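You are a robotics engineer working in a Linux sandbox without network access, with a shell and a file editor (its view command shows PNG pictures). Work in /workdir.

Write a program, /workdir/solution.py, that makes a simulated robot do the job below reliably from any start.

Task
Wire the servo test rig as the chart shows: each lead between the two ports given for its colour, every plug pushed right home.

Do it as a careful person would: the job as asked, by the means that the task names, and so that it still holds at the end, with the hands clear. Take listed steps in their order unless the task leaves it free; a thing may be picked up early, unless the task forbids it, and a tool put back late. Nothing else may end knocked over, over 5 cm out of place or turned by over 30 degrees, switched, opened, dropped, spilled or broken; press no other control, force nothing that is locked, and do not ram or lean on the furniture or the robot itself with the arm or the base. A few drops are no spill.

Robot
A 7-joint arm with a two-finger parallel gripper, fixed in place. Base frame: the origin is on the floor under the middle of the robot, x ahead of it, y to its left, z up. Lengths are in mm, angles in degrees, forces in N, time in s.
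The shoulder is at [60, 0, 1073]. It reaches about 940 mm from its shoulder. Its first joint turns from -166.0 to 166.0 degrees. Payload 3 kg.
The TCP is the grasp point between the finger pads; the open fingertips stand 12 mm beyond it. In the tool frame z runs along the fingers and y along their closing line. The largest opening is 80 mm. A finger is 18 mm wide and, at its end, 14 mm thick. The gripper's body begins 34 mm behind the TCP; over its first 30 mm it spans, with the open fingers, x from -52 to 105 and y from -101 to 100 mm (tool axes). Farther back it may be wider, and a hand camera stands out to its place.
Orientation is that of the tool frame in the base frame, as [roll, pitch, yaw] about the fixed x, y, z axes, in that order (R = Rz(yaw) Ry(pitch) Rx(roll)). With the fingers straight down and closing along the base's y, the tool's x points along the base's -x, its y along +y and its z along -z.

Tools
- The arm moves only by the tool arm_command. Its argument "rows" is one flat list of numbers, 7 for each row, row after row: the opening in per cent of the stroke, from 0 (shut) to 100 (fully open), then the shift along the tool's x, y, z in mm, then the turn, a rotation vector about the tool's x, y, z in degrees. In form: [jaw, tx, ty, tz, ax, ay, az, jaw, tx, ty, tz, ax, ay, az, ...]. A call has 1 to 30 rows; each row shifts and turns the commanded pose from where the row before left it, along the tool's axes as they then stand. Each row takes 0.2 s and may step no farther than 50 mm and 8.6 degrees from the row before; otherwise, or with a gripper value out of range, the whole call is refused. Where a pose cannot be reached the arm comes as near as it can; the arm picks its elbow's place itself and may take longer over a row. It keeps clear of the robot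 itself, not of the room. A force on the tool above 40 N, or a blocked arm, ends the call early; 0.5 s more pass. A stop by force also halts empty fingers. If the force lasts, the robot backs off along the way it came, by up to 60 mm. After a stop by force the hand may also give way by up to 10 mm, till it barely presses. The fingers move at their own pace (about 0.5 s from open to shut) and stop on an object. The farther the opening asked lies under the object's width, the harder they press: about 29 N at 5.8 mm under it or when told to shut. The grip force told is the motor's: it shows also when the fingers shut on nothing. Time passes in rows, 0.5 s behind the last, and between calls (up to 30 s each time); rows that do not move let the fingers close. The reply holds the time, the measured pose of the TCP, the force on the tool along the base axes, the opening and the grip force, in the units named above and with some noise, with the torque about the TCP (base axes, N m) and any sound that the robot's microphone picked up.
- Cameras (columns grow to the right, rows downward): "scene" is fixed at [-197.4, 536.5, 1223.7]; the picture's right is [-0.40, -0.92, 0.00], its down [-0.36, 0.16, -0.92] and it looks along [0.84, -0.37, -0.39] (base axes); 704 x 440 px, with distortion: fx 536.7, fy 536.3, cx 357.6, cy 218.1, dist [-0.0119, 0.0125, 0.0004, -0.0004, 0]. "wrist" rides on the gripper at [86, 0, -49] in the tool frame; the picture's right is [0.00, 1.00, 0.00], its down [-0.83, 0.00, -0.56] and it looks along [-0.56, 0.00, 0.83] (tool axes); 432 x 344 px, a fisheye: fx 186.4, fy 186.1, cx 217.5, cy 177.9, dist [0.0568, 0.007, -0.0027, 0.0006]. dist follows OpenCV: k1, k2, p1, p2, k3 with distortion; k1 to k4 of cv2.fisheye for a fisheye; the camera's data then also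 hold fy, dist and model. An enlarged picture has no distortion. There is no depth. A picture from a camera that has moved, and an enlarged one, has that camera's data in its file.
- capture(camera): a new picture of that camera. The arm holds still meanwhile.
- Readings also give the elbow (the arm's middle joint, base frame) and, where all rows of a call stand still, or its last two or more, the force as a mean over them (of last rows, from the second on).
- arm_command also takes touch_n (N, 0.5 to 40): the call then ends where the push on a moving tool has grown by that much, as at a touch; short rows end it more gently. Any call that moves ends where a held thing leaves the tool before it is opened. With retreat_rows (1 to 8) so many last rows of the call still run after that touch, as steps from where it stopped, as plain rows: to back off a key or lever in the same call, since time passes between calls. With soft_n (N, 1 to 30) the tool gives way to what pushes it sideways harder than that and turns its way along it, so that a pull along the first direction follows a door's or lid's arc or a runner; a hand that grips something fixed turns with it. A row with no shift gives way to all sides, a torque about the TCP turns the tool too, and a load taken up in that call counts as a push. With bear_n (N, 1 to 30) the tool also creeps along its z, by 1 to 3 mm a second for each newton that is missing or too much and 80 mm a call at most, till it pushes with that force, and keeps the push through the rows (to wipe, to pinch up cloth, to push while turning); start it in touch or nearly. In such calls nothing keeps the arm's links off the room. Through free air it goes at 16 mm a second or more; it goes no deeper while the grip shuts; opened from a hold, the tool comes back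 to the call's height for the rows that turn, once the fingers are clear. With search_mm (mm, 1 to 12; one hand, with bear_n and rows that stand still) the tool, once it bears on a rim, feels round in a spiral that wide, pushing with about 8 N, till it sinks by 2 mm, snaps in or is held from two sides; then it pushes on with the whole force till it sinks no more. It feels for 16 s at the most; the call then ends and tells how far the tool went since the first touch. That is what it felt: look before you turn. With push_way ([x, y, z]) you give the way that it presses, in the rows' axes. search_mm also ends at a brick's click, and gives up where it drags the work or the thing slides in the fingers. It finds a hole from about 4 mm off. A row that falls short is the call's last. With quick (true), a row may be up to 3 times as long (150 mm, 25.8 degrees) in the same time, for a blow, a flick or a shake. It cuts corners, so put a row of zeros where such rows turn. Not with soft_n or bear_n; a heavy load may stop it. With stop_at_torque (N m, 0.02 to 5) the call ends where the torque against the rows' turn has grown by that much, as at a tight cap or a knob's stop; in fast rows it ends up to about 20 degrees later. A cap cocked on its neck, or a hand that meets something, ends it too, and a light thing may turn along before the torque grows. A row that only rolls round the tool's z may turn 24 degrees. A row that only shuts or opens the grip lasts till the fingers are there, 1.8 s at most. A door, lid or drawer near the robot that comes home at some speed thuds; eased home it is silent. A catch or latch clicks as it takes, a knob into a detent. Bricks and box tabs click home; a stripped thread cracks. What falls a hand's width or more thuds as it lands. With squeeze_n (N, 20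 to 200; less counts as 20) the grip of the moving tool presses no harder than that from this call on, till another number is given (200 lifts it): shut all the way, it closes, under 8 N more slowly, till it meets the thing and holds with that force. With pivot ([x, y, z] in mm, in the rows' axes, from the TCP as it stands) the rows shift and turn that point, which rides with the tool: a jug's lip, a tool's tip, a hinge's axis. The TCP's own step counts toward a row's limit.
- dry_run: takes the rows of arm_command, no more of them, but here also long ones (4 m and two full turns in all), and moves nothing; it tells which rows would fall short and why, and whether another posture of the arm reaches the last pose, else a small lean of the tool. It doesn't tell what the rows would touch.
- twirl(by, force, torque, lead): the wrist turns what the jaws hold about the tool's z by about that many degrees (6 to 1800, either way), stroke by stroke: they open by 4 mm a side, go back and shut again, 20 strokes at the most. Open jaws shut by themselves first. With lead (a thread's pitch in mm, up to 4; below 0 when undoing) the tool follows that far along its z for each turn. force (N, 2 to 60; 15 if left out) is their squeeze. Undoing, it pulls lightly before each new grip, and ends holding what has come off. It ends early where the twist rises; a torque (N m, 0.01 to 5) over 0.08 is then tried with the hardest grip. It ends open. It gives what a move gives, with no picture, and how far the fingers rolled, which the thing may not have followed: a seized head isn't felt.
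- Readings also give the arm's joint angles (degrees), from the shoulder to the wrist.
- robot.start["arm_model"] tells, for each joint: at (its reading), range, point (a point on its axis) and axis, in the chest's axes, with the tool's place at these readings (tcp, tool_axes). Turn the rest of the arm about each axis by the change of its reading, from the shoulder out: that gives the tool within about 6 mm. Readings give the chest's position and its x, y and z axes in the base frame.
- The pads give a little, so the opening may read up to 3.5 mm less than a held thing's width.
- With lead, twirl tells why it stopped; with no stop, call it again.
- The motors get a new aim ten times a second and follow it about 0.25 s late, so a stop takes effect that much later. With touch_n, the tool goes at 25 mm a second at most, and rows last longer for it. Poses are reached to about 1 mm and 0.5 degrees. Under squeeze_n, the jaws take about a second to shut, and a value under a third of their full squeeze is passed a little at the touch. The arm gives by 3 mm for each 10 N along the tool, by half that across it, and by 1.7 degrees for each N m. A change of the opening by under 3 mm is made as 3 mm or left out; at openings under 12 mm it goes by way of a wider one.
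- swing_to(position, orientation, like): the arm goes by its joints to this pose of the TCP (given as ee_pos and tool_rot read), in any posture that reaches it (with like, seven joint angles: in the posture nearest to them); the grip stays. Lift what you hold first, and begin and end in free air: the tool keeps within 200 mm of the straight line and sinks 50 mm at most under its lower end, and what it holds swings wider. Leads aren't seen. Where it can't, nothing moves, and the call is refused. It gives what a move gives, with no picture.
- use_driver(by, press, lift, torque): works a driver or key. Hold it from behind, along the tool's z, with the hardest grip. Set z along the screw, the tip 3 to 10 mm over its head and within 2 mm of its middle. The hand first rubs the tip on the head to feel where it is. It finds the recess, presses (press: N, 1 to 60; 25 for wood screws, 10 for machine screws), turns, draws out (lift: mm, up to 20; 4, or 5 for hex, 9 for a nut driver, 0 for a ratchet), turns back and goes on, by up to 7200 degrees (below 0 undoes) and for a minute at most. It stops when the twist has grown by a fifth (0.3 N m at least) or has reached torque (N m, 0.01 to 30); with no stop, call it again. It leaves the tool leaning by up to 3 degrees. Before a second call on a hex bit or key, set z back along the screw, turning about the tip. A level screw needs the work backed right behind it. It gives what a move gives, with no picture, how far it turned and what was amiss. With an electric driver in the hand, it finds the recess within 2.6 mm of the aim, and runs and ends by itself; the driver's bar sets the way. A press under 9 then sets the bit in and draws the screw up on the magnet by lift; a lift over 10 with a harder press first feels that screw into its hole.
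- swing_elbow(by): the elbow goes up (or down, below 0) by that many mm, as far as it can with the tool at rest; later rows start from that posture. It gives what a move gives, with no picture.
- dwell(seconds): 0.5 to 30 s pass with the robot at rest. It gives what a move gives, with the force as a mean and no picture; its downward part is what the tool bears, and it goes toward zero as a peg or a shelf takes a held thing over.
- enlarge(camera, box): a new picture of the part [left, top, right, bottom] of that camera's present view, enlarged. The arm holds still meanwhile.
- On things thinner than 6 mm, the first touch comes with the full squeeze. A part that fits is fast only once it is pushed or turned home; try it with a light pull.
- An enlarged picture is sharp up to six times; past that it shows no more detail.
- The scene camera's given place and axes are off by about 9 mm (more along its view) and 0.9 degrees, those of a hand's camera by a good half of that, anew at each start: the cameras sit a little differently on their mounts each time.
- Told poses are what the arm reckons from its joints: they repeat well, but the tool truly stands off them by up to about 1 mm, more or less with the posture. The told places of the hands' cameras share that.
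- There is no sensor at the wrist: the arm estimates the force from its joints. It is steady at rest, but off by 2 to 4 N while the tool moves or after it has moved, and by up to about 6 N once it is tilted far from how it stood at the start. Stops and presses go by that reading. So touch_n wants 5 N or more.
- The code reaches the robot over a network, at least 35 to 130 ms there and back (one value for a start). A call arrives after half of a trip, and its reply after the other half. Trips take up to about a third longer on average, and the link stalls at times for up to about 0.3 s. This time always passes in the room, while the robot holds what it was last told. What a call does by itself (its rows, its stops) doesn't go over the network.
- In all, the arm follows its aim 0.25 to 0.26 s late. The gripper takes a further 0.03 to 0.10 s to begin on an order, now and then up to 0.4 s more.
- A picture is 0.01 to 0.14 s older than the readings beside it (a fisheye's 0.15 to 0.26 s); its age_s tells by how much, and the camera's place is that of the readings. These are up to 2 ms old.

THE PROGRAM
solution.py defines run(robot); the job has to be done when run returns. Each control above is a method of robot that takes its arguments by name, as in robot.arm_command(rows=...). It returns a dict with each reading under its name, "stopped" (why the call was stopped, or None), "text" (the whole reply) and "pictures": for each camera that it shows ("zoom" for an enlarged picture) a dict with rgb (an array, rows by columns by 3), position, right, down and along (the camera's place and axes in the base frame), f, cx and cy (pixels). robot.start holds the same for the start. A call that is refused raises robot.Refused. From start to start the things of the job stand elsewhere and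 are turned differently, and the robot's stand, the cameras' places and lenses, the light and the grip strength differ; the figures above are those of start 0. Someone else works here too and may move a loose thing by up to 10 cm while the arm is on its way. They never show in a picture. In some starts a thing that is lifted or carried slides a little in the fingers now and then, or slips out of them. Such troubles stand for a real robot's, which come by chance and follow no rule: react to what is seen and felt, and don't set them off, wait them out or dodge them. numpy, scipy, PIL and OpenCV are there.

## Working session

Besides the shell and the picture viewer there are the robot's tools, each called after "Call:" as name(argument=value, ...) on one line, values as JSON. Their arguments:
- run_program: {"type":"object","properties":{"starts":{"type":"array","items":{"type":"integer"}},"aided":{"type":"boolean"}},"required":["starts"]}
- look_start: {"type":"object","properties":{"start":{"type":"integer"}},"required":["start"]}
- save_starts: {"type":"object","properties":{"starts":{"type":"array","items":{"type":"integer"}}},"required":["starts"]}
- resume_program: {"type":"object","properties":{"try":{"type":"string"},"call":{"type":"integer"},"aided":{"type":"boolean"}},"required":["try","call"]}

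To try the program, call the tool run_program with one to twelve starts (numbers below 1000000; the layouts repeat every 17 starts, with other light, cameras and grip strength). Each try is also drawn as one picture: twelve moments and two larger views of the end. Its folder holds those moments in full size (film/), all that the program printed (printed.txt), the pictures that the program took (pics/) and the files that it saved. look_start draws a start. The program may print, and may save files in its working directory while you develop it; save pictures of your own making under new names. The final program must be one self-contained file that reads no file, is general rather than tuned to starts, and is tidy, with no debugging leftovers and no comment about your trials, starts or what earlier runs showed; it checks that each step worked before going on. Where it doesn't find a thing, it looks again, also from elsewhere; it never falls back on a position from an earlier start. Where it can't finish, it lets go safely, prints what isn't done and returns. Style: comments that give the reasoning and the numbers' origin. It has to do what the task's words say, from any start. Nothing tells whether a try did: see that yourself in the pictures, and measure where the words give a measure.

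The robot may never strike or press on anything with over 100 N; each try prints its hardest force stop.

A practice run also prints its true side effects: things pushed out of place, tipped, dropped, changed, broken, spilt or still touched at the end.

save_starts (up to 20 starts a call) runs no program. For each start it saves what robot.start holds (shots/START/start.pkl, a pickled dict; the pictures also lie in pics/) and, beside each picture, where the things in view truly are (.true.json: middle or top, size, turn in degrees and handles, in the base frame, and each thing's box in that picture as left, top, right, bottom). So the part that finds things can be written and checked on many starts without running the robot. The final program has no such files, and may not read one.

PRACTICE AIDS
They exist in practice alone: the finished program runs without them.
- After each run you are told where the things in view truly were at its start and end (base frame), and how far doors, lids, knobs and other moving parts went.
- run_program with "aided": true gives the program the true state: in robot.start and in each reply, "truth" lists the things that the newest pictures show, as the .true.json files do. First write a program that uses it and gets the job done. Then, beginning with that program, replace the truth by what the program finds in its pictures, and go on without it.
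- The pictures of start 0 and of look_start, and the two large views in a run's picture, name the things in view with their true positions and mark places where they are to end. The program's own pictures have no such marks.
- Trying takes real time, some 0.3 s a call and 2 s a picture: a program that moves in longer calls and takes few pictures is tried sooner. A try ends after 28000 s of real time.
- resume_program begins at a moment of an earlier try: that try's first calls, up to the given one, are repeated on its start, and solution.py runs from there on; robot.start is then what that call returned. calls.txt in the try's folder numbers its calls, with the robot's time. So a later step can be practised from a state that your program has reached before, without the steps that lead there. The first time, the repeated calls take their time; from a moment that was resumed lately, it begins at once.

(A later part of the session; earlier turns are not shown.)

```bash
cd /workdir && cat src/80_job.py
```

```text
# --------------------------------------------------------------------- job

SURVEY_X = (-260.0, -330.0, -190.0)      # each new search looks from another of these
SURVEY_Y = (270.0, 0.0, -270.0)
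TRAVEL_Z = 88.0                          # the fingertips then pass 27 over the seated plugs
CLEAR_Z = 240.0                          # no plugged lead reaches higher
HOIST_Z = HANG_HEIGHT + 75.0             # the free plug then passes over plugged leads
SNAG_N = 10.0                            # the force reading wanders by up to 6 N
PUSH_N = 30.0                            # push fits take up to 24 N, plus that error
HELD_OPENING = (9.5, 16.2)               # in the soft pads the body reads 11.1, or 15.4 edge to edge
EMPTY_OPENING = 1.5                      # under this not even a cable is held
SOCKET_GAP = 19.0                        # opened so far, the fingers fit between plugs 34 apart
HOME_SLACK = 3.5                         # a plug that has not snapped in stands out by 5 or more
TRIES_PER_LEAD, ROUNDS = 7, 6


class Job:
    def __init__(self, arm):
        self.arm = arm
        self.wiring = {}
        self.filled = set()              # sockets with a plug in them
        self.home = set()                # those of them where it is right home
        self.lying = {}                  # for each colour, the (pose, score) of its loose plugs
        self.tried = np.empty((0, 5))    # the hand's poses in all grasps so far
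        self.felt = np.empty((0, 3))     # where the fingertips met something that was not seen

    def empty_ports(self, colour):
        return [port for port in self.wiring[colour] if port not in self.filled]

    def unfinished(self):
        return [colour for colour in COLOURS if not self.wiring or not self.home.issuperset(self.wiring[colour])]

    # ---- looking

    def look_from(self, hand):
        """Takes the empty hand to a pose for a picture."""
        arm = self.arm
        # The arm can be straightened only high up, so from low poses it has to be worth the detour.
        if arm.twist > (25 if hand[2] > CLEAR_Z else 70):
            if arm.rest_at(arm.in_reach(pose([-185, hand[1], CLEAR_Z + 20])), gap=STROKE):
                print("straighten", arm.reply["joint angles"])  # DEV
                arm.straighten()
        if not arm.rest_at(hand, gap=STROKE) and arm.reply["stopped"]:
            print("look stopped", arm.place, arm.reply["stopped"])  # DEV
            self.slacken()
            self.let_go()
            arm.rest_at(hand, gap=STROKE)

    def survey(self, colours, near_y, x=SURVEY_X[0], thorough=False):
        """Looks over the table from high up for the loose plugs of these colours."""
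        fits = {colour: [] for colour in colours}
        first = float(np.clip(near_y, SURVEY_Y[-1], SURVEY_Y[0]))
        for y in [first] + sorted((y for y in SURVEY_Y if abs(y - first) > 30), key=lambda y: abs(y - first)):
            self.look_from(self.arm.viewpoint([x, 0.9 * y, 330], 0, -12))
            view = self.arm.zoom([[-380, y, 0], [0, y, 0], [-190, y - 200, 0], [-190, y + 200, 0]])
            ys = np.arange(max(y - 190, TABLE_Y[0]), min(y + 190, TABLE_Y[1]))
            for colour in colours:
                # Many patches of light stand out from the table more than a white plug does.
                found = find_plugs([view], colour, np.arange(*TABLE_X), ys, [BODY[2]], 24 if colour == "white" else 8)
                fits[colour] = distinct(fits[colour] + found)
            # Shadows and the light between them can pass for black and white plugs, but not so well.
            if not thorough and all(sum(score > 0.68 for _, score in fits[colour]) >= len(self.empty_ports(colour))
                                    for colour in colours):
                break
        for colour in colours:
            self.lying[colour] = [fit for fit in fits[colour][:4] if fit[1] > 0.35]
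            print("survey", colour, [(p[[0, 1, 3]].round(), round(s, 2)) for p, s in self.lying[colour]])  # DEV

    def close_views(self, place):
        """Three pictures of a place, from either side and from behind."""
        x, y = place[:2]
        near = min(x - 10, -75.0)        # keeps the fingers, 86 ahead of the camera, off the rig
        box = np.r_[level_grid([x - 50, x + 50], [y - 50, y + 50], 0), level_grid([x - 30, x + 30], [y - 35, y + 35], 45)]
        views = []
        for camera in ([near, y + 55, 165], [near, y - 55, 165], [near - 80, y, 150]):
            self.look_from(self.arm.viewpoint(camera))
            views.append(self.arm.zoom(box))
        return views

    def inspect(self, colour, rough, recentre=2):
        """Measures a loose plug and all round it; gives the grasp to use, or None."""
        views = self.close_views(rough)
        xs, ys = (rough[i] + np.arange(-48, 49.0) for i in (0, 1))
        plugs = [(c, plug, score) for c in COLOURS
                 for plug, score in find_plugs(views, c, xs, ys, (6, 11, 16, 22, 30), 5 if c == colour else 3)]
        mine = [(np.linalg.norm(plug[:2] - rough[:2]) / 100 - score, i)
                for i, (c, plug, score) in enumerate(plugs) if c == colour and score > 0.42]
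        print("close", [(c, p, round(s, 2)) for c, p, s in plugs if s > 0.3])  # DEV
        if not mine:
            return None
        _, plug, score = plugs.pop(min(mine)[1])
        if recentre and np.linalg.norm(plug[:2] - rough[:2]) > 22:
            return self.inspect(colour, plug, recentre - 1)
        others = [(c, other) for c, other, other_score in plugs if other_score > 0.48]
        cables = cables_near(views, plug[:3], others + [(colour, plug)])
        own = cables.pop(colour)
        loose = np.concatenate([self.felt] + [plug_surface(other) for _, other in others])
        grasp = plan_grasp(self.arm, plug, self.empty_ports(colour), self.filled, loose,
                           own, np.concatenate(list(cables.values())), self.tried)
        if grasp:
            grasp.cost += 25.0 * max(0.53 - score, 0)         # a poor fit may be no plug at all
        note("inspect", colour=colour, plug=plug, others=others, own=own, cables=cables, port=self.empty_ports(colour), seated=set(self.filled), grasp=grasp and vars(grasp))  # DEV
        if grasp: print("grasp", grasp.along, grasp.askew, grasp.hand.round(), "cost %.1f" % grasp.cost, "SWEEP" * int(grasp.sweep.any()), "back %.0f" % np.linalg.norm(grasp.back) * int(grasp.back.any()), grasp.final)  # DEV
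        return grasp

    def choose_grasp(self, colour):
        """Inspects the likeliest plugs of a lead till one is easy to take; gives the best grasp, or None."""
        grasps = []
        for plug, _ in self.lying[colour]:
            grasp = self.inspect(colour, plug)
            grasps += [grasp] if grasp else []
            if grasp and grasp.cost < 1.5:
                break
        return min(grasps, key=lambda g: g.cost, default=None)

    def check(self, port):
        """Looks at a socket and notes its state. Gives how far its plug stands out, or None."""
        self.look_from(self.arm.in_reach(pose([-35, PORT_Y[port], TRAVEL_Z + 12])))
        out = standing_out(self.arm.zoom(PORTS[port] + [[10, 25, 0], [-55, -25, 0]]), port)
        print("out", port, out)  # DEV
        note("seated", colour=[c for c in COLOURS if port in self.wiring[c]][0], port=port, out=out)  # DEV
        self.filled.discard(port)
        self.home.discard(port)
        if out is not None:
            self.filled.add(port)
            if out < HOME_SLACK:
                self.home.add(port)
        return out

    # ---- handling loose plugs

    def holding(self):
        return HELD_OPENING[0] < self.arm.opening < HELD_OPENING[1]

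    def take(self, grasp):
        """Carries out a grasp and lifts the plug; true if something is in the fingers."""
        arm, hand = self.arm, grasp.hand
        over = hand + [0, 0, grasp.contact[2] + BODY[2] + 1.2 - grasp.floor, 0, 0]
        aside = over + [*grasp.sweep, 0, 0]
        arm.go(arm.in_reach(pose([*aside[:2], max(TRAVEL_Z, arm.hand[2])], *hand[3:])),
               gap=0 if grasp.sweep.any() else grasp.gap)
        down = arm.go(aside + [0, 0, 12, 0, 0], speed=100)
        if down and grasp.sweep.any():
            down = arm.go(aside, over, speed=25, touch_n=SNAG_N)
            arm.grip(grasp.gap)
        if down:
            down = arm.go(hand, speed=25, touch_n=SNAG_N)
        print("down", arm.place - hand[:3], arm.force, arm.reply["stopped"])  # DEV
        if np.linalg.norm(arm.place - hand[:3]) > 5.0:
            tips = [[0, side * (arm.opening + FINGER_THICKNESS) / 2, FINGERTIP] for side in (-1, 1)]
            self.felt = np.r_[self.felt, arm.place + tips @ arm.axes.T]
            return False
        if not down:
            # A fingertip stands on a cable. Just over it, the pads still cover the body's upper half.
            hand[2] = arm.place[2] + 0.5
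            arm.go(hand)
        if not arm.grip(0):
            hand[2] += 1.5
            arm.go(hand)
            arm.grip(0)
        print("shut", arm.opening, arm.reply["finger_force"], arm.force)  # DEV
        if arm.opening < EMPTY_OPENING:
            return False
        self.felt = np.empty((0, 3))
        free = hand + [*grasp.back[:2], 5, 0, 0]
        # Drawing back further while rising keeps the pin off the rig and sheds what lies across it.
        top = free[:2] - 12.0 * direction(hand[3])[:2] * (abs(wrap(hand[3])) < 90)
        lifted = arm.go(hand + [0, 0, 3, 0, 0], arm.in_reach(free), arm.in_reach(pose([*top, TRAVEL_Z], *hand[3:])),
                        speed=25, touch_n=SNAG_N)
        print("lifted", lifted, arm.opening, arm.force)  # DEV
        return arm.opening > EMPTY_OPENING and (lifted or self.slacken())

    def slacken(self):
        """After a snag, goes toward the pull and close to the rig, where a plugged
        lead hangs slack and slips off. True if the hand got there."""
        arm = self.arm
        hand, pull = arm.hand, arm.force[:2] / (np.linalg.norm(arm.force[:2]) + 3.0)
        there = arm.go(arm.in_reach(pose([-65, np.clip(hand[1] + 80 * pull[1], -300, 300), TRAVEL_Z], *hand[3:])),
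                       speed=100, touch_n=2 * SNAG_N)
        print("slacken", there, arm.place, arm.force, arm.opening)  # DEV
        return there

    def let_go(self):
        """Opens the fingers and rises clear. A cable that has caught on them is felt, and
        is shed by slackening it, with the fingers shut or wide open, or at last by a firmer pull."""
        arm = self.arm
        for gap, limit in ((min(max(arm.opening, 12.0) + 8.0, STROKE), SNAG_N), (5.0, SNAG_N),
                           (STROKE, SNAG_N), (30.0, PUSH_N)):
            arm.grip(gap)
            hand = arm.hand
            if arm.go(arm.in_reach(pose([*hand[:2], max(hand[2], TRAVEL_Z)], *hand[3:])),
                      arm.in_reach(pose([min(hand[0], -130), hand[1], CLEAR_Z], hand[3])), speed=100, touch_n=limit):
                return
            print("caught", arm.place, arm.force)  # DEV
            self.slacken()

    def set_down(self):
        """Lowers what is held, if anything, where it is and lets go."""
        arm = self.arm
        if arm.gap == 0 and arm.opening > EMPTY_OPENING:
            arm.go(pose([*arm.hand[:2], 18.0], *arm.hand[3:]), speed=100, touch_n=SNAG_N)
        self.let_go()

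    def room_below(self, y):
        """The free room round a part of the table, seen from where the hand is."""
        self.arm.send(self.arm.still(2))
        reach = 0.45 * self.arm.place[2] + 50
        return free_room(self.arm.zoom(level_grid([TABLE_X[0], -70], [y - reach, y + reach], 0)), self.arm.shoulder)

    def lay_down(self, colour, tilt):
        """Lays the held plug, which is level at this tilt, on a free place nearby, pointing at the rig."""
        arm, tilt = self.arm, np.clip(tilt, -15, 15)
        lookout = arm.in_reach(pose([-190, np.clip(arm.hand[1], -300, 300), 200], 0, tilt))
        if arm.opening > EMPTY_OPENING and arm.go(lookout, speed=100, touch_n=SNAG_N):
            spots = level_grid(np.arange(-290, -105, 5), np.arange(-340, 341, 5), 0).reshape(-1, 3)
            merit = (np.minimum(self.room_below(arm.hand[1])(spots), ROOM_WANTED)
                     - 0.08 * np.linalg.norm(spots[:, :2] - arm.hand[:2], axis=1))
            for port in self.filled.intersection(self.wiring[colour]):
                merit -= np.maximum(np.linalg.norm(spots - PORTS[port], axis=1) - 0.7 * CABLE_LENGTH, 0)
            arm.go(arm.in_reach(pose([*spots[merit.argmax(), :2], 70], 0, tilt)), speed=100, touch_n=SNAG_N)
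        print("laid", arm.hand, arm.reply["stopped"])  # DEV
        self.set_down()

    def hoist(self):
        """Lifts a lead by the plug that is held, clear of all others (dragged sideways
        it would hook them). True if it hangs free."""
        arm = self.arm
        # A plugged lead that lies across the cable is lifted with it. Away from the
        # rig it comes taut; close to the rig it has the slack to slide down.
        for x in (np.clip(arm.hand[0], -225, -95), -50):
            hand = arm.hand
            if self.holding() and arm.go(arm.in_reach(pose([*hand[:2], TRAVEL_Z + 30], hand[3])),
                                         arm.in_reach(pose([x, hand[1], HOIST_Z])), speed=100, touch_n=SNAG_N):
                return self.holding()
            print("hoist failed", arm.place, arm.force, arm.opening, arm.reply["stopped"])  # DEV
            self.slacken()
        return False

    def lay_out(self, colour):
        """Lays the held lead out before its sockets. Gives the socket for the held plug."""
        arm, ports = self.arm, self.wiring[colour]

        def hanging_over(spot, height):
            return arm.in_reach(pose([spot[0] + HANG_BACK, spot[1], height]))

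        if not self.hoist():
            return min(ports, key=lambda port: abs(PORT_Y[port] - arm.hand[1]))
        port, landing, bend = plan_layout(self.room_below(PORT_Y[ports].mean()), ports)
        print("layout", port, landing[:2], bend[:2].round())  # DEV
        note("layout", colour=colour, port=port, landing=landing, bend=bend)  # DEV
        arm.go(hanging_over(landing, HOIST_Z), speed=60, settle=5)
        at_bend = max(HANG_HEIGHT - np.linalg.norm(bend - landing), TRAVEL_Z)
        arm.go(hanging_over(landing, HANG_HEIGHT), hanging_over(bend, at_bend), speed=60)
        return port

    # ---- at the sockets

    def carry(self, colour, port, home):
        """Takes the held plug before a socket, feeling for a snag all the way.
        True if it is still in the fingers there, and of the right colour."""
        arm, start, end = self.arm, self.arm.hand, home - [STAND_OFF, 0, 0, 0, 0]
        way = (pose([min(start[0], -110.0), *start[1:3]], *start[3:]), pose([-110.0, end[1], TRAVEL_Z], *end[3:]),
               pose([*end[:2], TRAVEL_Z - 10], *end[3:]), end)
        if not (arm.go(*way, speed=100, settle=2, touch_n=SNAG_N) and self.holding()):
            print("carry failed", arm.place, arm.force, arm.opening, arm.reply["stopped"])  # DEV
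            return False
        plug = seated_plug(port, STAND_OFF)
        view = arm.zoom(plug[:3] + 28 * np.r_[np.eye(3), -np.eye(3)])
        note("held", colour=colour, plug=plug, expected=plug + [*(arm.place - arm.hand[:3]), 0, 0, 0])  # DEV
        return any(colour_of(view, seated_plug(port, STAND_OFF + slid)) == colour for slid in (0, 10))

    def press(self, **options):
        """Presses the held plug toward the rig; true if it is heard to snap home."""
        arm = self.arm
        arm.send(arm.still(10), bear_n=PUSH_N, push_way=arm.axes[0].tolist(), **options)
        print("search" if options else "bear", arm.place - self.dev_home[:3], arm.force, arm.reply.get("heard"), arm.reply["stopped"])  # DEV
        return "snap" in str(arm.reply.get("heard"))

    def push_in(self, home):
        """Pushes the held plug into the socket before it, `home` being the hand's pose
        at the end. True if the pin is in the hole, if maybe not all the way."""
        arm = self.arm
        self.dev_home = home  # DEV
        # The snap comes 6 before home. The pin's spring takes some 7 N on entering; more is the panel.
        arm.go(home - [7, 0, 0, 0, 0], speed=12, touch_n=12)
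        print("entered %.1f" % (17 + arm.place[0] - home[0]), arm.place - home[:3], arm.force, bool(arm.reply["stopped"]))  # DEV
        mouth = min(arm.place[0], home[0] - PIN_LENGTH)
        if not arm.reply["stopped"] and self.press():
            return True
        for _ in range(3):
            before = arm.place[0]
            if self.press(search_mm=5) or (arm.place[0] > mouth + 3 and self.press()):
                return True
            if arm.place[0] < before + 1.5:
                break
        # Less than half in, the pin would not bear the plug; much deeper than it is long, it is no pin.
        return 0.45 * PIN_LENGTH < arm.place[0] - mouth < 1.5 * PIN_LENGTH

    def leave_socket(self):
        self.arm.grip(max(SOCKET_GAP, self.arm.opening + 5.5))
        # Backward, because a press may leave the aim some millimetres deep in the panel.
        self.arm.go(self.arm.hand + [-7, 0, 16, 0, 0], self.arm.hand + [-20, 0, 40, 0, 0], speed=90)

    def grip_at_socket(self, port, out):
        """Takes hold of a plug that stands in its socket."""
        # Leaning the hand back gives the arm more reach.
        hands = [Grasp(seated_plug(port, out), -4, 0, tilt, PORT_Z - 5.0).hand for tilt in (0, 5, 10, 15, 20)]
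        hand = next(filter(self.arm.reaches, hands), hands[-1])
        self.dev_home = hand + [out, 0, 0, 0, 0]  # DEV
        self.arm.go(pose([*hand[:2], TRAVEL_Z + 12], *hand[3:]), gap=SOCKET_GAP)
        if not self.arm.go(hand, speed=25, touch_n=SNAG_N):
            return False
        self.arm.grip(0)
        print("regrip", self.arm.opening)  # DEV
        return self.holding()

    def finish(self, port):
        """Sees that the plug in a socket is right home. One that went in at a slant
        binds; let go, it straightens, and can then be pushed on with a new grip."""
        out = self.check(port)
        for _ in range(3):
            if out is None or port in self.home:
                return
            if self.grip_at_socket(port, out) and not self.press():
                self.press(search_mm=2)
            self.leave_socket()
            out = self.check(port)

    def plug_in(self, colour, homes):
        """Takes the held plug to a socket and pushes it in. `homes` holds, for each
        empty socket of its lead, the hand's pose with the plug home there."""
        port = next(iter(homes)) if len(homes) == 1 else self.lay_out(colour)
        if not (self.holding() and self.carry(colour, port, homes[port])):
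            self.lay_down(colour, homes[port][4])
        elif not self.push_in(homes[port]):
            self.arm.rest_at(self.arm.hand - [STAND_OFF, 0, 0, 0, 0], speed=60)
            self.lay_down(colour, homes[port][4])
        else:
            self.leave_socket()
            self.finish(port)

    def replug(self, colour, port):
        """Pulls a plug out of its socket and starts over with it."""
        arm, out = self.arm, self.check(port)
        print("REPLUG", port)  # DEV
        if out is None:
            return
        if self.grip_at_socket(port, out):
            home = arm.hand + [out, 0, 0, 0, 0]
            pulled = arm.go(home - [STAND_OFF + 20, 0, 0, 0, 0], speed=15, touch_n=PUSH_N)
            print("pulled", pulled, arm.place, arm.force, arm.opening, arm.reply["stopped"])  # DEV
            if pulled and self.holding():
                self.filled.discard(port)
                self.home.discard(port)
                self.plug_in(colour, {other: home + [0, PORT_Y[other] - PORT_Y[port], 0, 0, 0]
                                      for other in self.empty_ports(colour)})
                return
        self.let_go()
        self.finish(port)

    # ---- the job

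    def connect(self, colour, grasp):
        """One try at one loose plug."""
        self.tried = np.r_[self.tried, [grasp.hand]]
        if not self.take(grasp):
            self.set_down()
        elif grasp.final and self.holding():
            self.plug_in(colour, {port: grasp.at_socket(port) for port in self.empty_ports(colour)})
        else:
            self.lay_down(colour, grasp.level_tilt)

    def wire(self, colour):
        """Plugs in both ends of a lead that has just been surveyed."""
        misses = 0
        for attempt in range(TRIES_PER_LEAD):
            ports = self.empty_ports(colour)
            if not ports or misses == len(SURVEY_X):
                return
            if attempt:
                self.survey([colour], PORT_Y[ports].mean(), SURVEY_X[misses], thorough=misses > 0)
            print("=====", colour, ports)  # DEV
            grasp = self.choose_grasp(colour)
            if grasp:
                self.connect(colour, grasp)
            else:
                misses += 1

    def do(self):
        find_rig(self.arm)
        calibrate(self.arm)
        note("cal", origin=self.arm.frame.origin, yaw=self.arm.frame.yaw, mount=self.arm.mount)  # DEV
        self.wiring = read_chart(self.arm)
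        for _ in range(ROUNDS):
            # What a whole round has left undone is begun anew: a plug that will not go home
            # is pulled out, and so is a lone one, by which its other end can be laid out again.
            for colour in self.unfinished():
                for port in sorted(self.filled.intersection(self.wiring[colour])):
                    if port not in self.home or self.empty_ports(colour):
                        self.replug(colour, port)
            waiting = [colour for colour in COLOURS if self.empty_ports(colour)]
            while waiting:
                # Handling one lead shifts others, so the order is planned afresh each time.
                self.survey(waiting, np.copysign(SURVEY_Y[0], self.arm.place[1]))
                lying = {c: [plug for plug, _ in self.lying[c][:len(self.empty_ports(c))]] for c in waiting}
                colour = plan_order(self.wiring, lying)[0]
                waiting.remove(colour)
                self.wire(colour)
            print("===== check")  # DEV
            for port in range(len(PORTS)):
                self.finish(port)
            if not self.unfinished():
                return


def run(robot):
    job = Job(Arm(robot))
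    try:
        job.do()
    except GiveUp as reason:
        print("Stopped:", reason)
    job.arm.go(OVERVIEW)
    left = job.unfinished()
    print("Not wired: " + ", ".join(left) if left else "All six leads are wired, and every plug is seen to be home.")
```

```bash
cd /workdir && cat src/40_rig.py src/45_chart.py src/50_plug.py
```

```text
# --------------------------------------------------------------------- rig

def rig_from_lids(view, table_z):
    """The rig's frame, roughly, from the blue and the yellow lid side by side.
    `view` is in the base frame. Gives (seen share of the lids, frame) or None."""
    cell, white = 4.0, view.white()
    grid = level_grid(np.arange(-600, 1200, cell), np.arange(-1200, 1200, cell), table_z + BOX_TOP)
    blue = (colour_masks(view.sample(grid), white)["blue"] & view.shows(grid)).astype(np.uint8)
    # Closing fills the lettering; opening wipes out leads and plugs.
    blue = cv2.morphologyEx(cv2.morphologyEx(blue, cv2.MORPH_CLOSE, disc(9)), cv2.MORPH_OPEN, disc(9))
    labels, count = ndimage.label(blue)
    lids = {colour: level_grid(np.linspace(-46, 46, 7), np.linspace(-half, half, 9) + y, 0).reshape(-1, 3)
            for colour, half, y in (("blue", 98, 0.0), ("yellow", 46, YELLOW_TOP[1] - BLUE_TOP[1]))}
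    shifts = level_grid(np.arange(-48, 49, 6), np.arange(-48, 49, 6), 0).reshape(-1, 1, 3)
    found = []
    for patch in (grid[labels == i] for i in range(1, count + 1)):
        if not 6000 < len(patch) * cell ** 2 < 50000:
            continue
        middles = patch.mean(0) + shifts
        # The rig's face is turned toward the robot.
        for yaw in bearing(patch.mean(0)) + np.arange(-60, 61, 2):
            share = np.prod([colour_masks(view.sample(middles + lid @ turn("z", yaw).T), white)[colour].mean(1)
                             for colour, lid in lids.items()], axis=0)
            origin = middles[share.argmax(), 0] - turn("z", yaw) @ [*BLUE_TOP, BOX_TOP]
            found.append((share.max(), Frame(origin, wrap(yaw))))
    return max((f for f in found if f[0] > 0.15), key=lambda f: f[0], default=None)


def match_socket_row(view):
    """Searches near the view's frame for the row of twelve coloured rings.
    Gives (rings matched, shift, yaw)."""
    cell, white = 1.5, view.white()
    xs, ys = np.arange(-45, 45, cell), np.arange(-375, 375, cell)
    middles = np.flatnonzero(np.abs(ys) < 60)
    beside = int(round(16 / cell))       # the pale panel between two rings
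    best = (0.0, np.zeros(3), 0.0)
    for yaw in np.arange(-10, 10.1, 0.5):
        rgb = cv2.blur(view.sample(level_grid(xs, ys, PORT_Z) @ turn("z", yaw).T) / white, (7, 7))
        r, g, b = np.moveaxis(rgb, 2, 0)
        panel = np.minimum(np.roll(b, beside, 1), np.roll(b, -beside, 1)) + 1.0
        contrast = {"red": r - g, "yellow": g - b, "black": panel - rgb.max(2)}
        rings = {c: np.tanh(np.minimum(v, panel - b).clip(0) / panel / 0.25) for c, v in contrast.items()}
        score = sum(rings[c][:, middles + int(round(y / cell))] for c, y in zip(PORT_RINGS, PORT_Y))
        i, j = np.unravel_index(score.argmax(), score.shape)
        if score[i, j] > best[0]:
            best = (score[i, j], turn("z", yaw) @ [xs[i], ys[middles[j]], 0.0], yaw)
    return best


def ring_middle(view, port, reach):
    """The pixel at the middle of a socket's ring, looked for within `reach` mm
    of where it should be; None unless most of a clean circle is seen."""
    middle = PORTS[port].copy()
    if not view.shows(middle + [[0, 11, 11], [0, -11, 11], [0, 11, -11], [0, -11, -11]]).all():
        return None
    # Red, yellow and black are all dark in the blue channel, and the panel is pale.
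    cell = 0.5
    span = np.arange(-reach - 12, reach + 12.01, cell)
    patch = view.sample(middle + level_grid(span, span, 0)[..., [2, 0, 1]])[..., 2]
    span = np.arange(-12, 12.01, cell)
    template = (np.hypot(*np.meshgrid(span, span)) > RING_RADIUS).astype(np.float32)
    _, likeness, _, (j, i) = cv2.minMaxLoc(cv2.matchTemplate(patch.copy(), template, cv2.TM_CCOEFF_NORMED))
    if likeness < 0.6:
        return None
    middle[1:] += np.array([i, j]) * cell - reach
    angles = np.linspace(0, 2 * np.pi, 48, endpoint=False)
    spokes = np.c_[np.zeros(48), np.cos(angles), np.sin(angles)]
    radii = np.arange(RING_RADIUS - 2.5, RING_RADIUS + 2.5, 0.05)
    profile = view.sample(middle + radii[:, None] * spokes[:, None])[..., 2]
    edge = radii[ndimage.gaussian_filter1d(profile, 8, axis=1, order=1).argmax(1)]
    fit = least_squares(lambda c: c[0] + spokes[:, 1:] @ c[1:] - edge, [RING_RADIUS, 0, 0],
                        loss="cauchy", f_scale=0.15)
    if np.mean(np.abs(fit.fun) < 0.45) < 0.75 or abs(fit.x[0] - RING_RADIUS) > 1.0:
        return None
    return view.project(middle + [0, *fit.x[1:]])


def ring_sightings(view, reach, ports=range(12)):
    seen = [(port, ring_middle(view, port, reach)) for port in ports]
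    return [(port, uv) for port, uv in seen if uv is not None]


# Spread of the camera's mounting error after the data sheet (most along its
# view), and of the focal length.
MOUNT_SPREAD = np.array([4.0, 4.0, 8.0, 0.5, 0.5, 0.5, 0.4])


def adjust(sightings, frame, mount, table_z):
    """Fits the rig's frame and the camera's mount to the rings seen in several
    pictures. Gives both and the median miss in pixels."""
    def misses(x):
        moved = frame.moved(x[:3], x[3])
        return np.concatenate([(View(picture, moved, x[4:]).project(PORTS[[p for p, _ in rings]])
                                - [uv for _, uv in rings]).ravel() for picture, rings in sightings if rings])

    def cost(x):
        return np.r_[misses(x) / 0.5, x[4:] / MOUNT_SPREAD, (frame.origin[2] + x[2] - table_z) / 5.0]

    x = least_squares(cost, np.r_[np.zeros(4), mount], loss="soft_l1", f_scale=2.0).x
    return frame.moved(x[:3], x[3]), x[4:], np.median(np.abs(misses(x)))


OVERVIEW = pose([-150, 0, 240], 0, 5)
# The camera's place, the heading, the tilt and the sockets looked at. The poses
# turn about two axes, which is what tells the camera's shift from the rig's.
CALIBRATION = (([-180, 100, 185], 35, 0, (0, 3)), ([-150, 235, 160], -25, -5, (0, 3)),
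               ([-175, 50, 160], 0, 20, (2, 6)), ([-160, -165, 160], 25, 0, (6, 9)),
               ([-180, -115, 180], -35, 5, (8, 11)))


def find_rig(arm):
    """Sets the arm's working frame on the rig, to within a few millimetres."""
    table_z = arm.shoulder_in_base[2] - SHOULDER_HEIGHT
    views = [View(picture, Frame()) for picture in arm.robot.start["pictures"].values()]
    # If the first pictures do not show the rig, the hand looks round from high up.
    for azimuth in (0, 50, -50, 100, -100, None):
        guesses = [g for g in (rig_from_lids(v, table_z) for v in views) if g]
        for _, frame in sorted(guesses, key=lambda g: -g[0]):
            arm.frame = frame
            arm.go(pose([*OVERVIEW[:2], max(arm.hand[2], OVERVIEW[2])], *OVERVIEW[3:]), OVERVIEW,
                   gap=STROKE, settle=2)
            picture = arm.capture().picture
            closer = rig_from_lids(View(picture, Frame()), table_z)
            frame = closer[1] if closer else frame
            matched, shift, yaw = match_socket_row(View(picture, frame))
            print("match", matched, shift, yaw)  # DEV
            if matched > 6.5:
                arm.frame = frame.moved(shift, yaw)
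                return
        if azimuth is not None:
            arm.frame = Frame()
            arm.go(pose(arm.shoulder + 400 * direction(azimuth), azimuth), settle=2)
            views = [arm.capture("wrist"), arm.capture("scene")]
    raise GiveUp("the rig was not found")


def calibrate(arm):
    """Finds how the hand camera sits on its mount, and the rig exactly."""
    table_z, sightings = arm.frame.origin[2], []
    for rise in (0, 20):
        for camera, heading, tilt, ends in CALIBRATION:
            arm.rest_at(arm.viewpoint(np.add(camera, [0, 0, rise]), heading, tilt))
            view = arm.zoom(PORTS[list(ends)] + [[0, 25, 0], [0, -25, 0]])
            rings = ring_sightings(view, reach=12)
            if len(rings) >= 2:
                sightings.append((view.picture, rings))
                arm.frame, arm.mount, miss = adjust(sightings, arm.frame, arm.mount, table_z)
        print("cal", len(sightings), arm.frame.origin.round(1), round(arm.frame.yaw, 2), arm.mount.round(2), round(miss, 2))  # DEV
        if len(sightings) >= 4 and miss < 1.0:
            return
    raise GiveUp("the sockets could not be measured")


# ------------------------------------------------------------------- chart

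# The chart stands behind the rig, leaning back. It draws the sockets as a row of
# dots, slightly reduced, and each lead as a line that leaves its dots downward.
CHART_DOTS = np.c_[np.full(12, 205.0), 0.917 * PORT_Y, np.full(12, 228.0)]
CHART_DOWN = turn("y", 32) @ [0.0, 0.0, -1.0]


def line_colour(view, port):
    """The colour of the 5 mm line under a dot of the chart, or None."""
    cell = 0.5
    strip = (CHART_DOTS[port] + np.arange(18, 29)[:, None, None] * CHART_DOWN
             + np.arange(-14, 14.01, cell)[:, None] * [0, 1, 0])
    if not view.shows(strip).all():
        return None
    across = np.median(view.sample(strip), axis=0, keepdims=True)
    paper = np.percentile(across, 80, axis=(0, 1))
    for colour, mask in colour_masks(across, paper / paper.mean()).items():
        if mask.sum() * cell >= 3:
            return colour
    shade = (across / paper).mean(2)[0]
    if ndimage.binary_erosion(shade < 0.5, iterations=4).any():
        return "black"
    # White is drawn as two thin outlines.
    return "white" if ndimage.label(shade < 0.82)[1] == 2 else None


def read_chart(arm):
    """For each colour, its two sockets from left to right."""
    for y in (0, 70, -70):
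        arm.rest_at(arm.viewpoint([-170, y, 330], 0, 28))
        lines = []
        for ports in (range(6), range(6, 12)):
            view = arm.zoom(CHART_DOTS[[ports[0], ports[-1]]] + 20 * CHART_DOWN + [[0, 35, 0], [0, -35, 0]])
            lines += [line_colour(view, port) for port in ports]
        print("chart", lines)  # DEV
        if all(lines.count(colour) == 2 for colour in COLOURS):
            return {colour: [port for port in range(12) if lines[port] == colour] for colour in COLOURS}
    raise GiveUp("the chart could not be read")


# ------------------------------------------------------------ seeing plugs

# A plug's pose is [x, y, z, heading, pitch, roll]: the middle of its square body
# and where its pin points. Its shape along that axis was measured in pictures.
BODY = np.array([15.0, 6.0, 6.0])        # half sizes
BODY_ROUNDING = 2.2
PIN_TIP, PIN_LENGTH, PIN_RADIUS = 32.0, 17.0, 2.0
BOOT_END = -25.0
CABLE_RADIUS = 1.8
STIFF_END = -34.0                        # the cable leaves straight up to here
SEATED_X = -14.5                         # the body's middle once the plug is home


def seated_plug(port, out=0.0):
    return np.array([SEATED_X - out, PORT_Y[port], PORT_Z, 0, 0, 0])


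def plug_axes(plugs):
    return turn("ZYX", np.asarray(plugs)[..., 3:] * [1, -1, 1])


def on_axis(plug, along):
    return plug[:3] + np.multiply.outer(along, plug_axes(plug)[:, 0])


def round_radius(x):
    """The radius of the cable, the tapered boot and the pin along the plug."""
    return np.interp(x, [BOOT_END - 0.1, BOOT_END, -BODY[0], BODY[0], PIN_TIP - 4, PIN_TIP],
                     [CABLE_RADIUS, 2.7, 4.0, PIN_RADIUS, PIN_RADIUS, 0.7])


def box_distance(points, half):
    return np.linalg.norm(np.maximum(np.abs(points) - half, 0), axis=-1)


def plug_distance(points):
    """How far points (in the plug's own axes) lie outside the plug."""
    x = points[..., 0]
    aside = np.maximum(np.hypot(points[..., 1], points[..., 2]) - round_radius(x), 0)
    return np.minimum(box_distance(points, BODY - BODY_ROUNDING) - BODY_ROUNDING,
                      np.hypot(aside, x - np.clip(x, STIFF_END, PIN_TIP)))


def body_edges():
    """Points along the twelve edges inside the body's rounding, with each edge's
    direction and the corner it faces."""
    rows = []
    for axis, count in enumerate((9, 7, 7)):
        along = np.eye(3)[axis]
        for signs in itertools.product((-1, 1), repeat=2):
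            corner = np.insert(signs, axis, 0)
            rows += [((corner + t * along) * (BODY - BODY_ROUNDING), along, corner)
                     for t in np.linspace(-1, 1, count)]
    return np.moveaxis(np.array(rows), 1, 0)


EDGE_POINTS, EDGE_ALONG, EDGE_CORNER = body_edges()
ROUND_STATIONS = np.array([-16.0, -18.0, -20.0, -22.0, -24.0, -26.0, -29.0, -32.0])


def outline(eye, top_only=False):
    """The plug's outline as seen from `eye`: points and outward normals, in the
    plug's axes. The pin is left out, because it mirrors what is around it.
    With `top_only`, the body counts by its upper face alone."""
    normals = unit(np.cross(EDGE_ALONG, eye - EDGE_POINTS))
    normals *= np.sign((normals * EDGE_CORNER * [1, 1, not top_only]).sum(1, keepdims=True))
    rim = EDGE_CORNER[:, 2] > 0 if top_only else (normals * EDGE_CORNER).min(1) >= 0
    side = unit(np.cross([1.0, 0, 0], eye))
    sides = np.repeat([side, -side], len(ROUND_STATIONS), axis=0)
    x = np.tile(ROUND_STATIONS, 2)[:, None]
    points = np.r_[(EDGE_POINTS + BODY_ROUNDING * normals)[rim], x * [1, 0, 0] + round_radius(x) * sides]
    normals = np.r_[normals[rim], sides]
    beside = points + 0.6 * normals
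    rays = beside[:, None] + np.arange(-36, 37, 2.0)[:, None] * unit(beside - eye)[:, None]
    free = (plug_distance(rays).min(1) > 0.1) | (top_only & (np.arange(len(points)) < rim.sum()))
    return points[free], normals[free]


def plastic_image(view, colour):
    """A picture that is high on one kind of plastic, scaled so that a step of 1
    is a weak but clear edge."""
    rgb = (view.rgb / view.white()).astype(np.float32)
    if colour == "white":
        # From above, white plastic is 15 to 30 per cent brighter than the table
        # round it. Blue is the channel that saturates last in the sun.
        blue = view.rgb[..., 2].astype(np.float32)
        shrink = min(view.place[2] / abs(view.axes[2, 2]) / view.focal[0], 1.0)      # to a pixel a mm
        small = cv2.resize(blue, None, fx=shrink, fy=shrink, interpolation=cv2.INTER_AREA)
        # The bare table, with its shadows: closing wipes out dark cables, and opening the plugs.
        table = cv2.morphologyEx(cv2.morphologyEx(small, cv2.MORPH_CLOSE, disc(7)), cv2.MORPH_OPEN, disc(23))
        table = cv2.resize(cv2.GaussianBlur(table, (0, 0), 1.0), blue.shape[::-1])
        rise = np.log((blue + 12.0) / (table + 12.0)) / 0.04
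        return np.where(rise > 0, rise, 0.4 * np.tanh(rise))
    if colour == "black":
        return -np.log(rgb.max(2) + 1.5 * np.ptp(rgb, axis=2) + 40) / 0.13
    hue = cv2.cvtColor(cv2.GaussianBlur(rgb, (0, 0), 0.8) / 255, cv2.COLOR_RGB2HSV)[..., 0]
    middle, spread, _ = HUES[colour]
    gate = np.clip(2.5 - 1.5 * np.abs(wrap(hue - middle)) / spread, 0, 1)
    return gate * np.ptp(rgb, axis=2) / (cv2.blur(rgb.max(2), (61, 61)) + 10) / 0.09


class Evidence:
    """What one picture says about plugs of one colour."""

    def __init__(self, view, colour):
        self.view, self.colour = view, colour
        self.image = plastic_image(view, colour).astype(np.float32)
        self.blurred = {}

    def score(self, plugs, width):
        """For each of several like poses, how well (0 to 1) its outline lies on
        edges `width` mm wide with the plastic inside."""
        axes = plug_axes(plugs)
        eye = (self.view.place - plugs[0, :3]) @ axes[0]
        points, normals = outline(eye, top_only=self.colour == "white")
        if len(points) < 6:
            return np.zeros(len(plugs))
        scale = self.view.focal[0] / np.linalg.norm(eye)
        pixels = max(round(2 * width * scale), 2) / 2
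        if pixels not in self.blurred:
            self.blurred[pixels] = cv2.GaussianBlur(self.image, (0, 0), 0.7 * pixels)
        step = normals * pixels / scale
        inside, outside = (self.view.sample(plugs[:, None, :3] + p @ axes.transpose(0, 2, 1), self.blurred[pixels])
                           for p in (points - step, points + step))
        rise = inside - outside
        return np.maximum(rise / (np.abs(rise) + 1), -0.2).mean(1)


def fit_plug(evidence, plug, spread, widths, doubt):
    """Refines a pose by the cross-entropy method, from wide edges to sharp ones.
    `spread` holds the ways it may vary, one to a row; `doubt` prices odd poses."""
    random = np.random.default_rng(0)
    mean, cov = np.zeros(len(spread)), np.eye(len(spread))
    for width in widths:
        tries = mean + random.standard_normal((40 * len(spread), len(spread))) @ np.linalg.cholesky(cov).T
        tries[0] = mean
        plugs = plug + tries @ spread
        merit = np.mean([e.score(plugs, width) for e in evidence], axis=0) - doubt(plugs)
        best = tries[np.argsort(-merit)[:len(tries) // 8]]
        cov = 0.25 * cov + 0.75 * (best - mean).T @ (best - mean) / len(best)
        mean = best.mean(0)
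    plug = plug + mean @ spread
    return plug, float(np.mean([e.score(plug[None], widths[-1]) for e in evidence]) - doubt(plug[None])[0])


def lying_doubt(plugs):
    """A loose plug mostly lies flat, and never in the table."""
    lowest = plugs[:, 2] - np.abs(plug_axes(plugs)[:, 2]) @ BODY
    return (0.03 * np.maximum(-1.5 - lowest, 0) + 0.008 * np.log1p((plugs[:, 4:] / 5) ** 2).sum(1)
            + 0.004 * np.log1p((lowest / 3) ** 2))


def off_rig(points, margin):
    return (points[..., 0] < -margin) | (np.abs(points[..., 1]) > RIG_HALF_LENGTH + margin)


def thick_spots(evidence, xs, ys, heights, most):
    """Places where all pictures show a patch of the plastic as thick as a plug's body."""
    layers = []
    for z in heights:
        grid, maps = level_grid(xs, ys, z), []
        for e in evidence:
            flat = cv2.GaussianBlur(e.view.sample(grid, e.image), (0, 0), 0.7)
            # A disc of 8 fits into the body but not the cable; one of 29 not even into two bodies.
            thick = cv2.morphologyEx(flat, cv2.MORPH_OPEN, disc(8))
            ground = cv2.morphologyEx(thick, cv2.MORPH_OPEN, disc(29))
            maps.append((thick - ground) * e.view.shows(grid, 3))
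        layers.append(cv2.GaussianBlur(np.min(maps, axis=0) * off_rig(grid, 4.0), (0, 0), 5.0))
    strength, level = np.max(layers, axis=0), np.argmax(layers, axis=0)
    peaks = np.argwhere((strength == ndimage.maximum_filter(strength, 13)) & (strength > 0.15))
    peaks = sorted(peaks, key=lambda p: -strength[tuple(p)])[:most]
    return [np.array([xs[i], ys[j], heights[level[i, j]]]) for i, j in peaks]


def plugs_at(evidence, spot):
    """The few best plug poses round a spot, with their scores."""
    stereo = len(evidence) > 1
    shifts = np.array(sorted(itertools.product(np.arange(-15, 16, 2.5), np.arange(-14, 15, 2.0), [0]),
                             key=np.linalg.norm))
    rough = []
    for heading in range(-180, 180, 12):
        plugs = np.c_[spot + shifts @ turn("z", heading).T, np.tile([heading, 0, 0], (len(shifts), 1))]
        merit = np.mean([e.score(plugs, 1.6) for e in evidence], axis=0)
        # Two plugs side by side make one spot, so each side of it gets its say.
        for side in (shifts[:, 1] >= 0, shifts[:, 1] < 0):
            rough.append((plugs[side][merit[side].argmax()], merit[side].max()))
    rough.sort(key=lambda r: -r[1])
    starts = [r for r in rough[:3] if r[1] > 0.8 * rough[0][1]] + distinct(rough[:20])[1:2]
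    spread = np.diag([2.0, 2.0, 3.0, 6.0, 7.0, 10.0])[slice(6) if stereo else [0, 1, 3]]
    widths = (1.6, 1.6, 1.6, 1.0, 1.0, 0.7, 0.7, 0.5, 0.5) if stereo else (1.6, 1.6, 1.0, 1.0)
    return [fit_plug(evidence, plug, spread, widths, lying_doubt) for plug, merit in starts if merit > 0.25]


def colour_of(view, plug):
    """The colour of the plastic where the plug's body should be."""
    inner = level_grid(np.linspace(-11, 11, 9), [-3, 0, 3], 0) @ plug_axes(plug).T + plug[:3]
    rgb, white = np.median(view.sample(inner), axis=(0, 1), keepdims=True), view.white()
    for name, mask in colour_masks(rgb, white).items():
        if mask.all():
            return name
    around = view.sample(level_grid(np.arange(-40, 41, 5), np.arange(-40, 41, 5), 0) + plug[:3])
    return "black" if rgb.mean() < 0.6 * np.median(around.mean(2)) else "white"


def find_plugs(views, colour, xs, ys, heights, most):
    """Loose plugs of one colour at the `most` likeliest spots of a part of the table:
    (pose, score), best first."""
    evidence = [Evidence(view, colour) for view in views]
    fits = [fit for spot in thick_spots(evidence, xs, ys, heights, most) for fit in plugs_at(evidence, spot)]
    return distinct([(plug, score) for plug, score in fits
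                     if off_rig(on_axis(plug, [BOOT_END, PIN_TIP]), -6.0).all()
                     and any(colour_of(view, plug) == colour for view in views)])


def distinct(fits):
    """Drops each fit that overlaps a better one."""
    kept, along = [], np.linspace(-12, 12, 7)
    for plug, score in sorted(fits, key=lambda f: -f[1]):
        if all(np.linalg.norm(on_axis(plug, along)[:, None] - on_axis(other, along), axis=2).min() > 9
               for other, _ in kept):
            kept.append((plug, score))
    return kept


def standing_out(view, port):
    """How far the plug in a socket is from home, or None if the socket is empty.
    Table, panel and ring all lie behind it, so an edge counts whichever way it steps."""
    home, outs = seated_plug(port), np.arange(0, 14.1, 0.5)
    image = np.log(cv2.GaussianBlur(view.rgb.astype(np.float32), (0, 0), 1.0) + 20)
    places = level_grid(-outs, np.arange(-1.5, 1.6, 0.25), 0).reshape(-1, 1, 3) + home[:3]
    best = np.zeros(len(outs))
    for roll in (0, -12, 12, -25, 25, 45):
        axes = turn("x", roll)
        points, normals = outline((view.place - home[:3]) @ axes)
        inside, outside = (view.sample(places + (points + side * normals) @ axes.T, image) for side in (-0.5, 0.5))
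        step = np.abs(inside - outside).max(2)
        best = np.maximum(best, (step / (step + 0.1)).mean(1).reshape(len(outs), -1).max(1))
    # An outline that is really there has an edge nearly all the way round.
    return outs[best.argmax()] if best.max() > 0.58 else None
```

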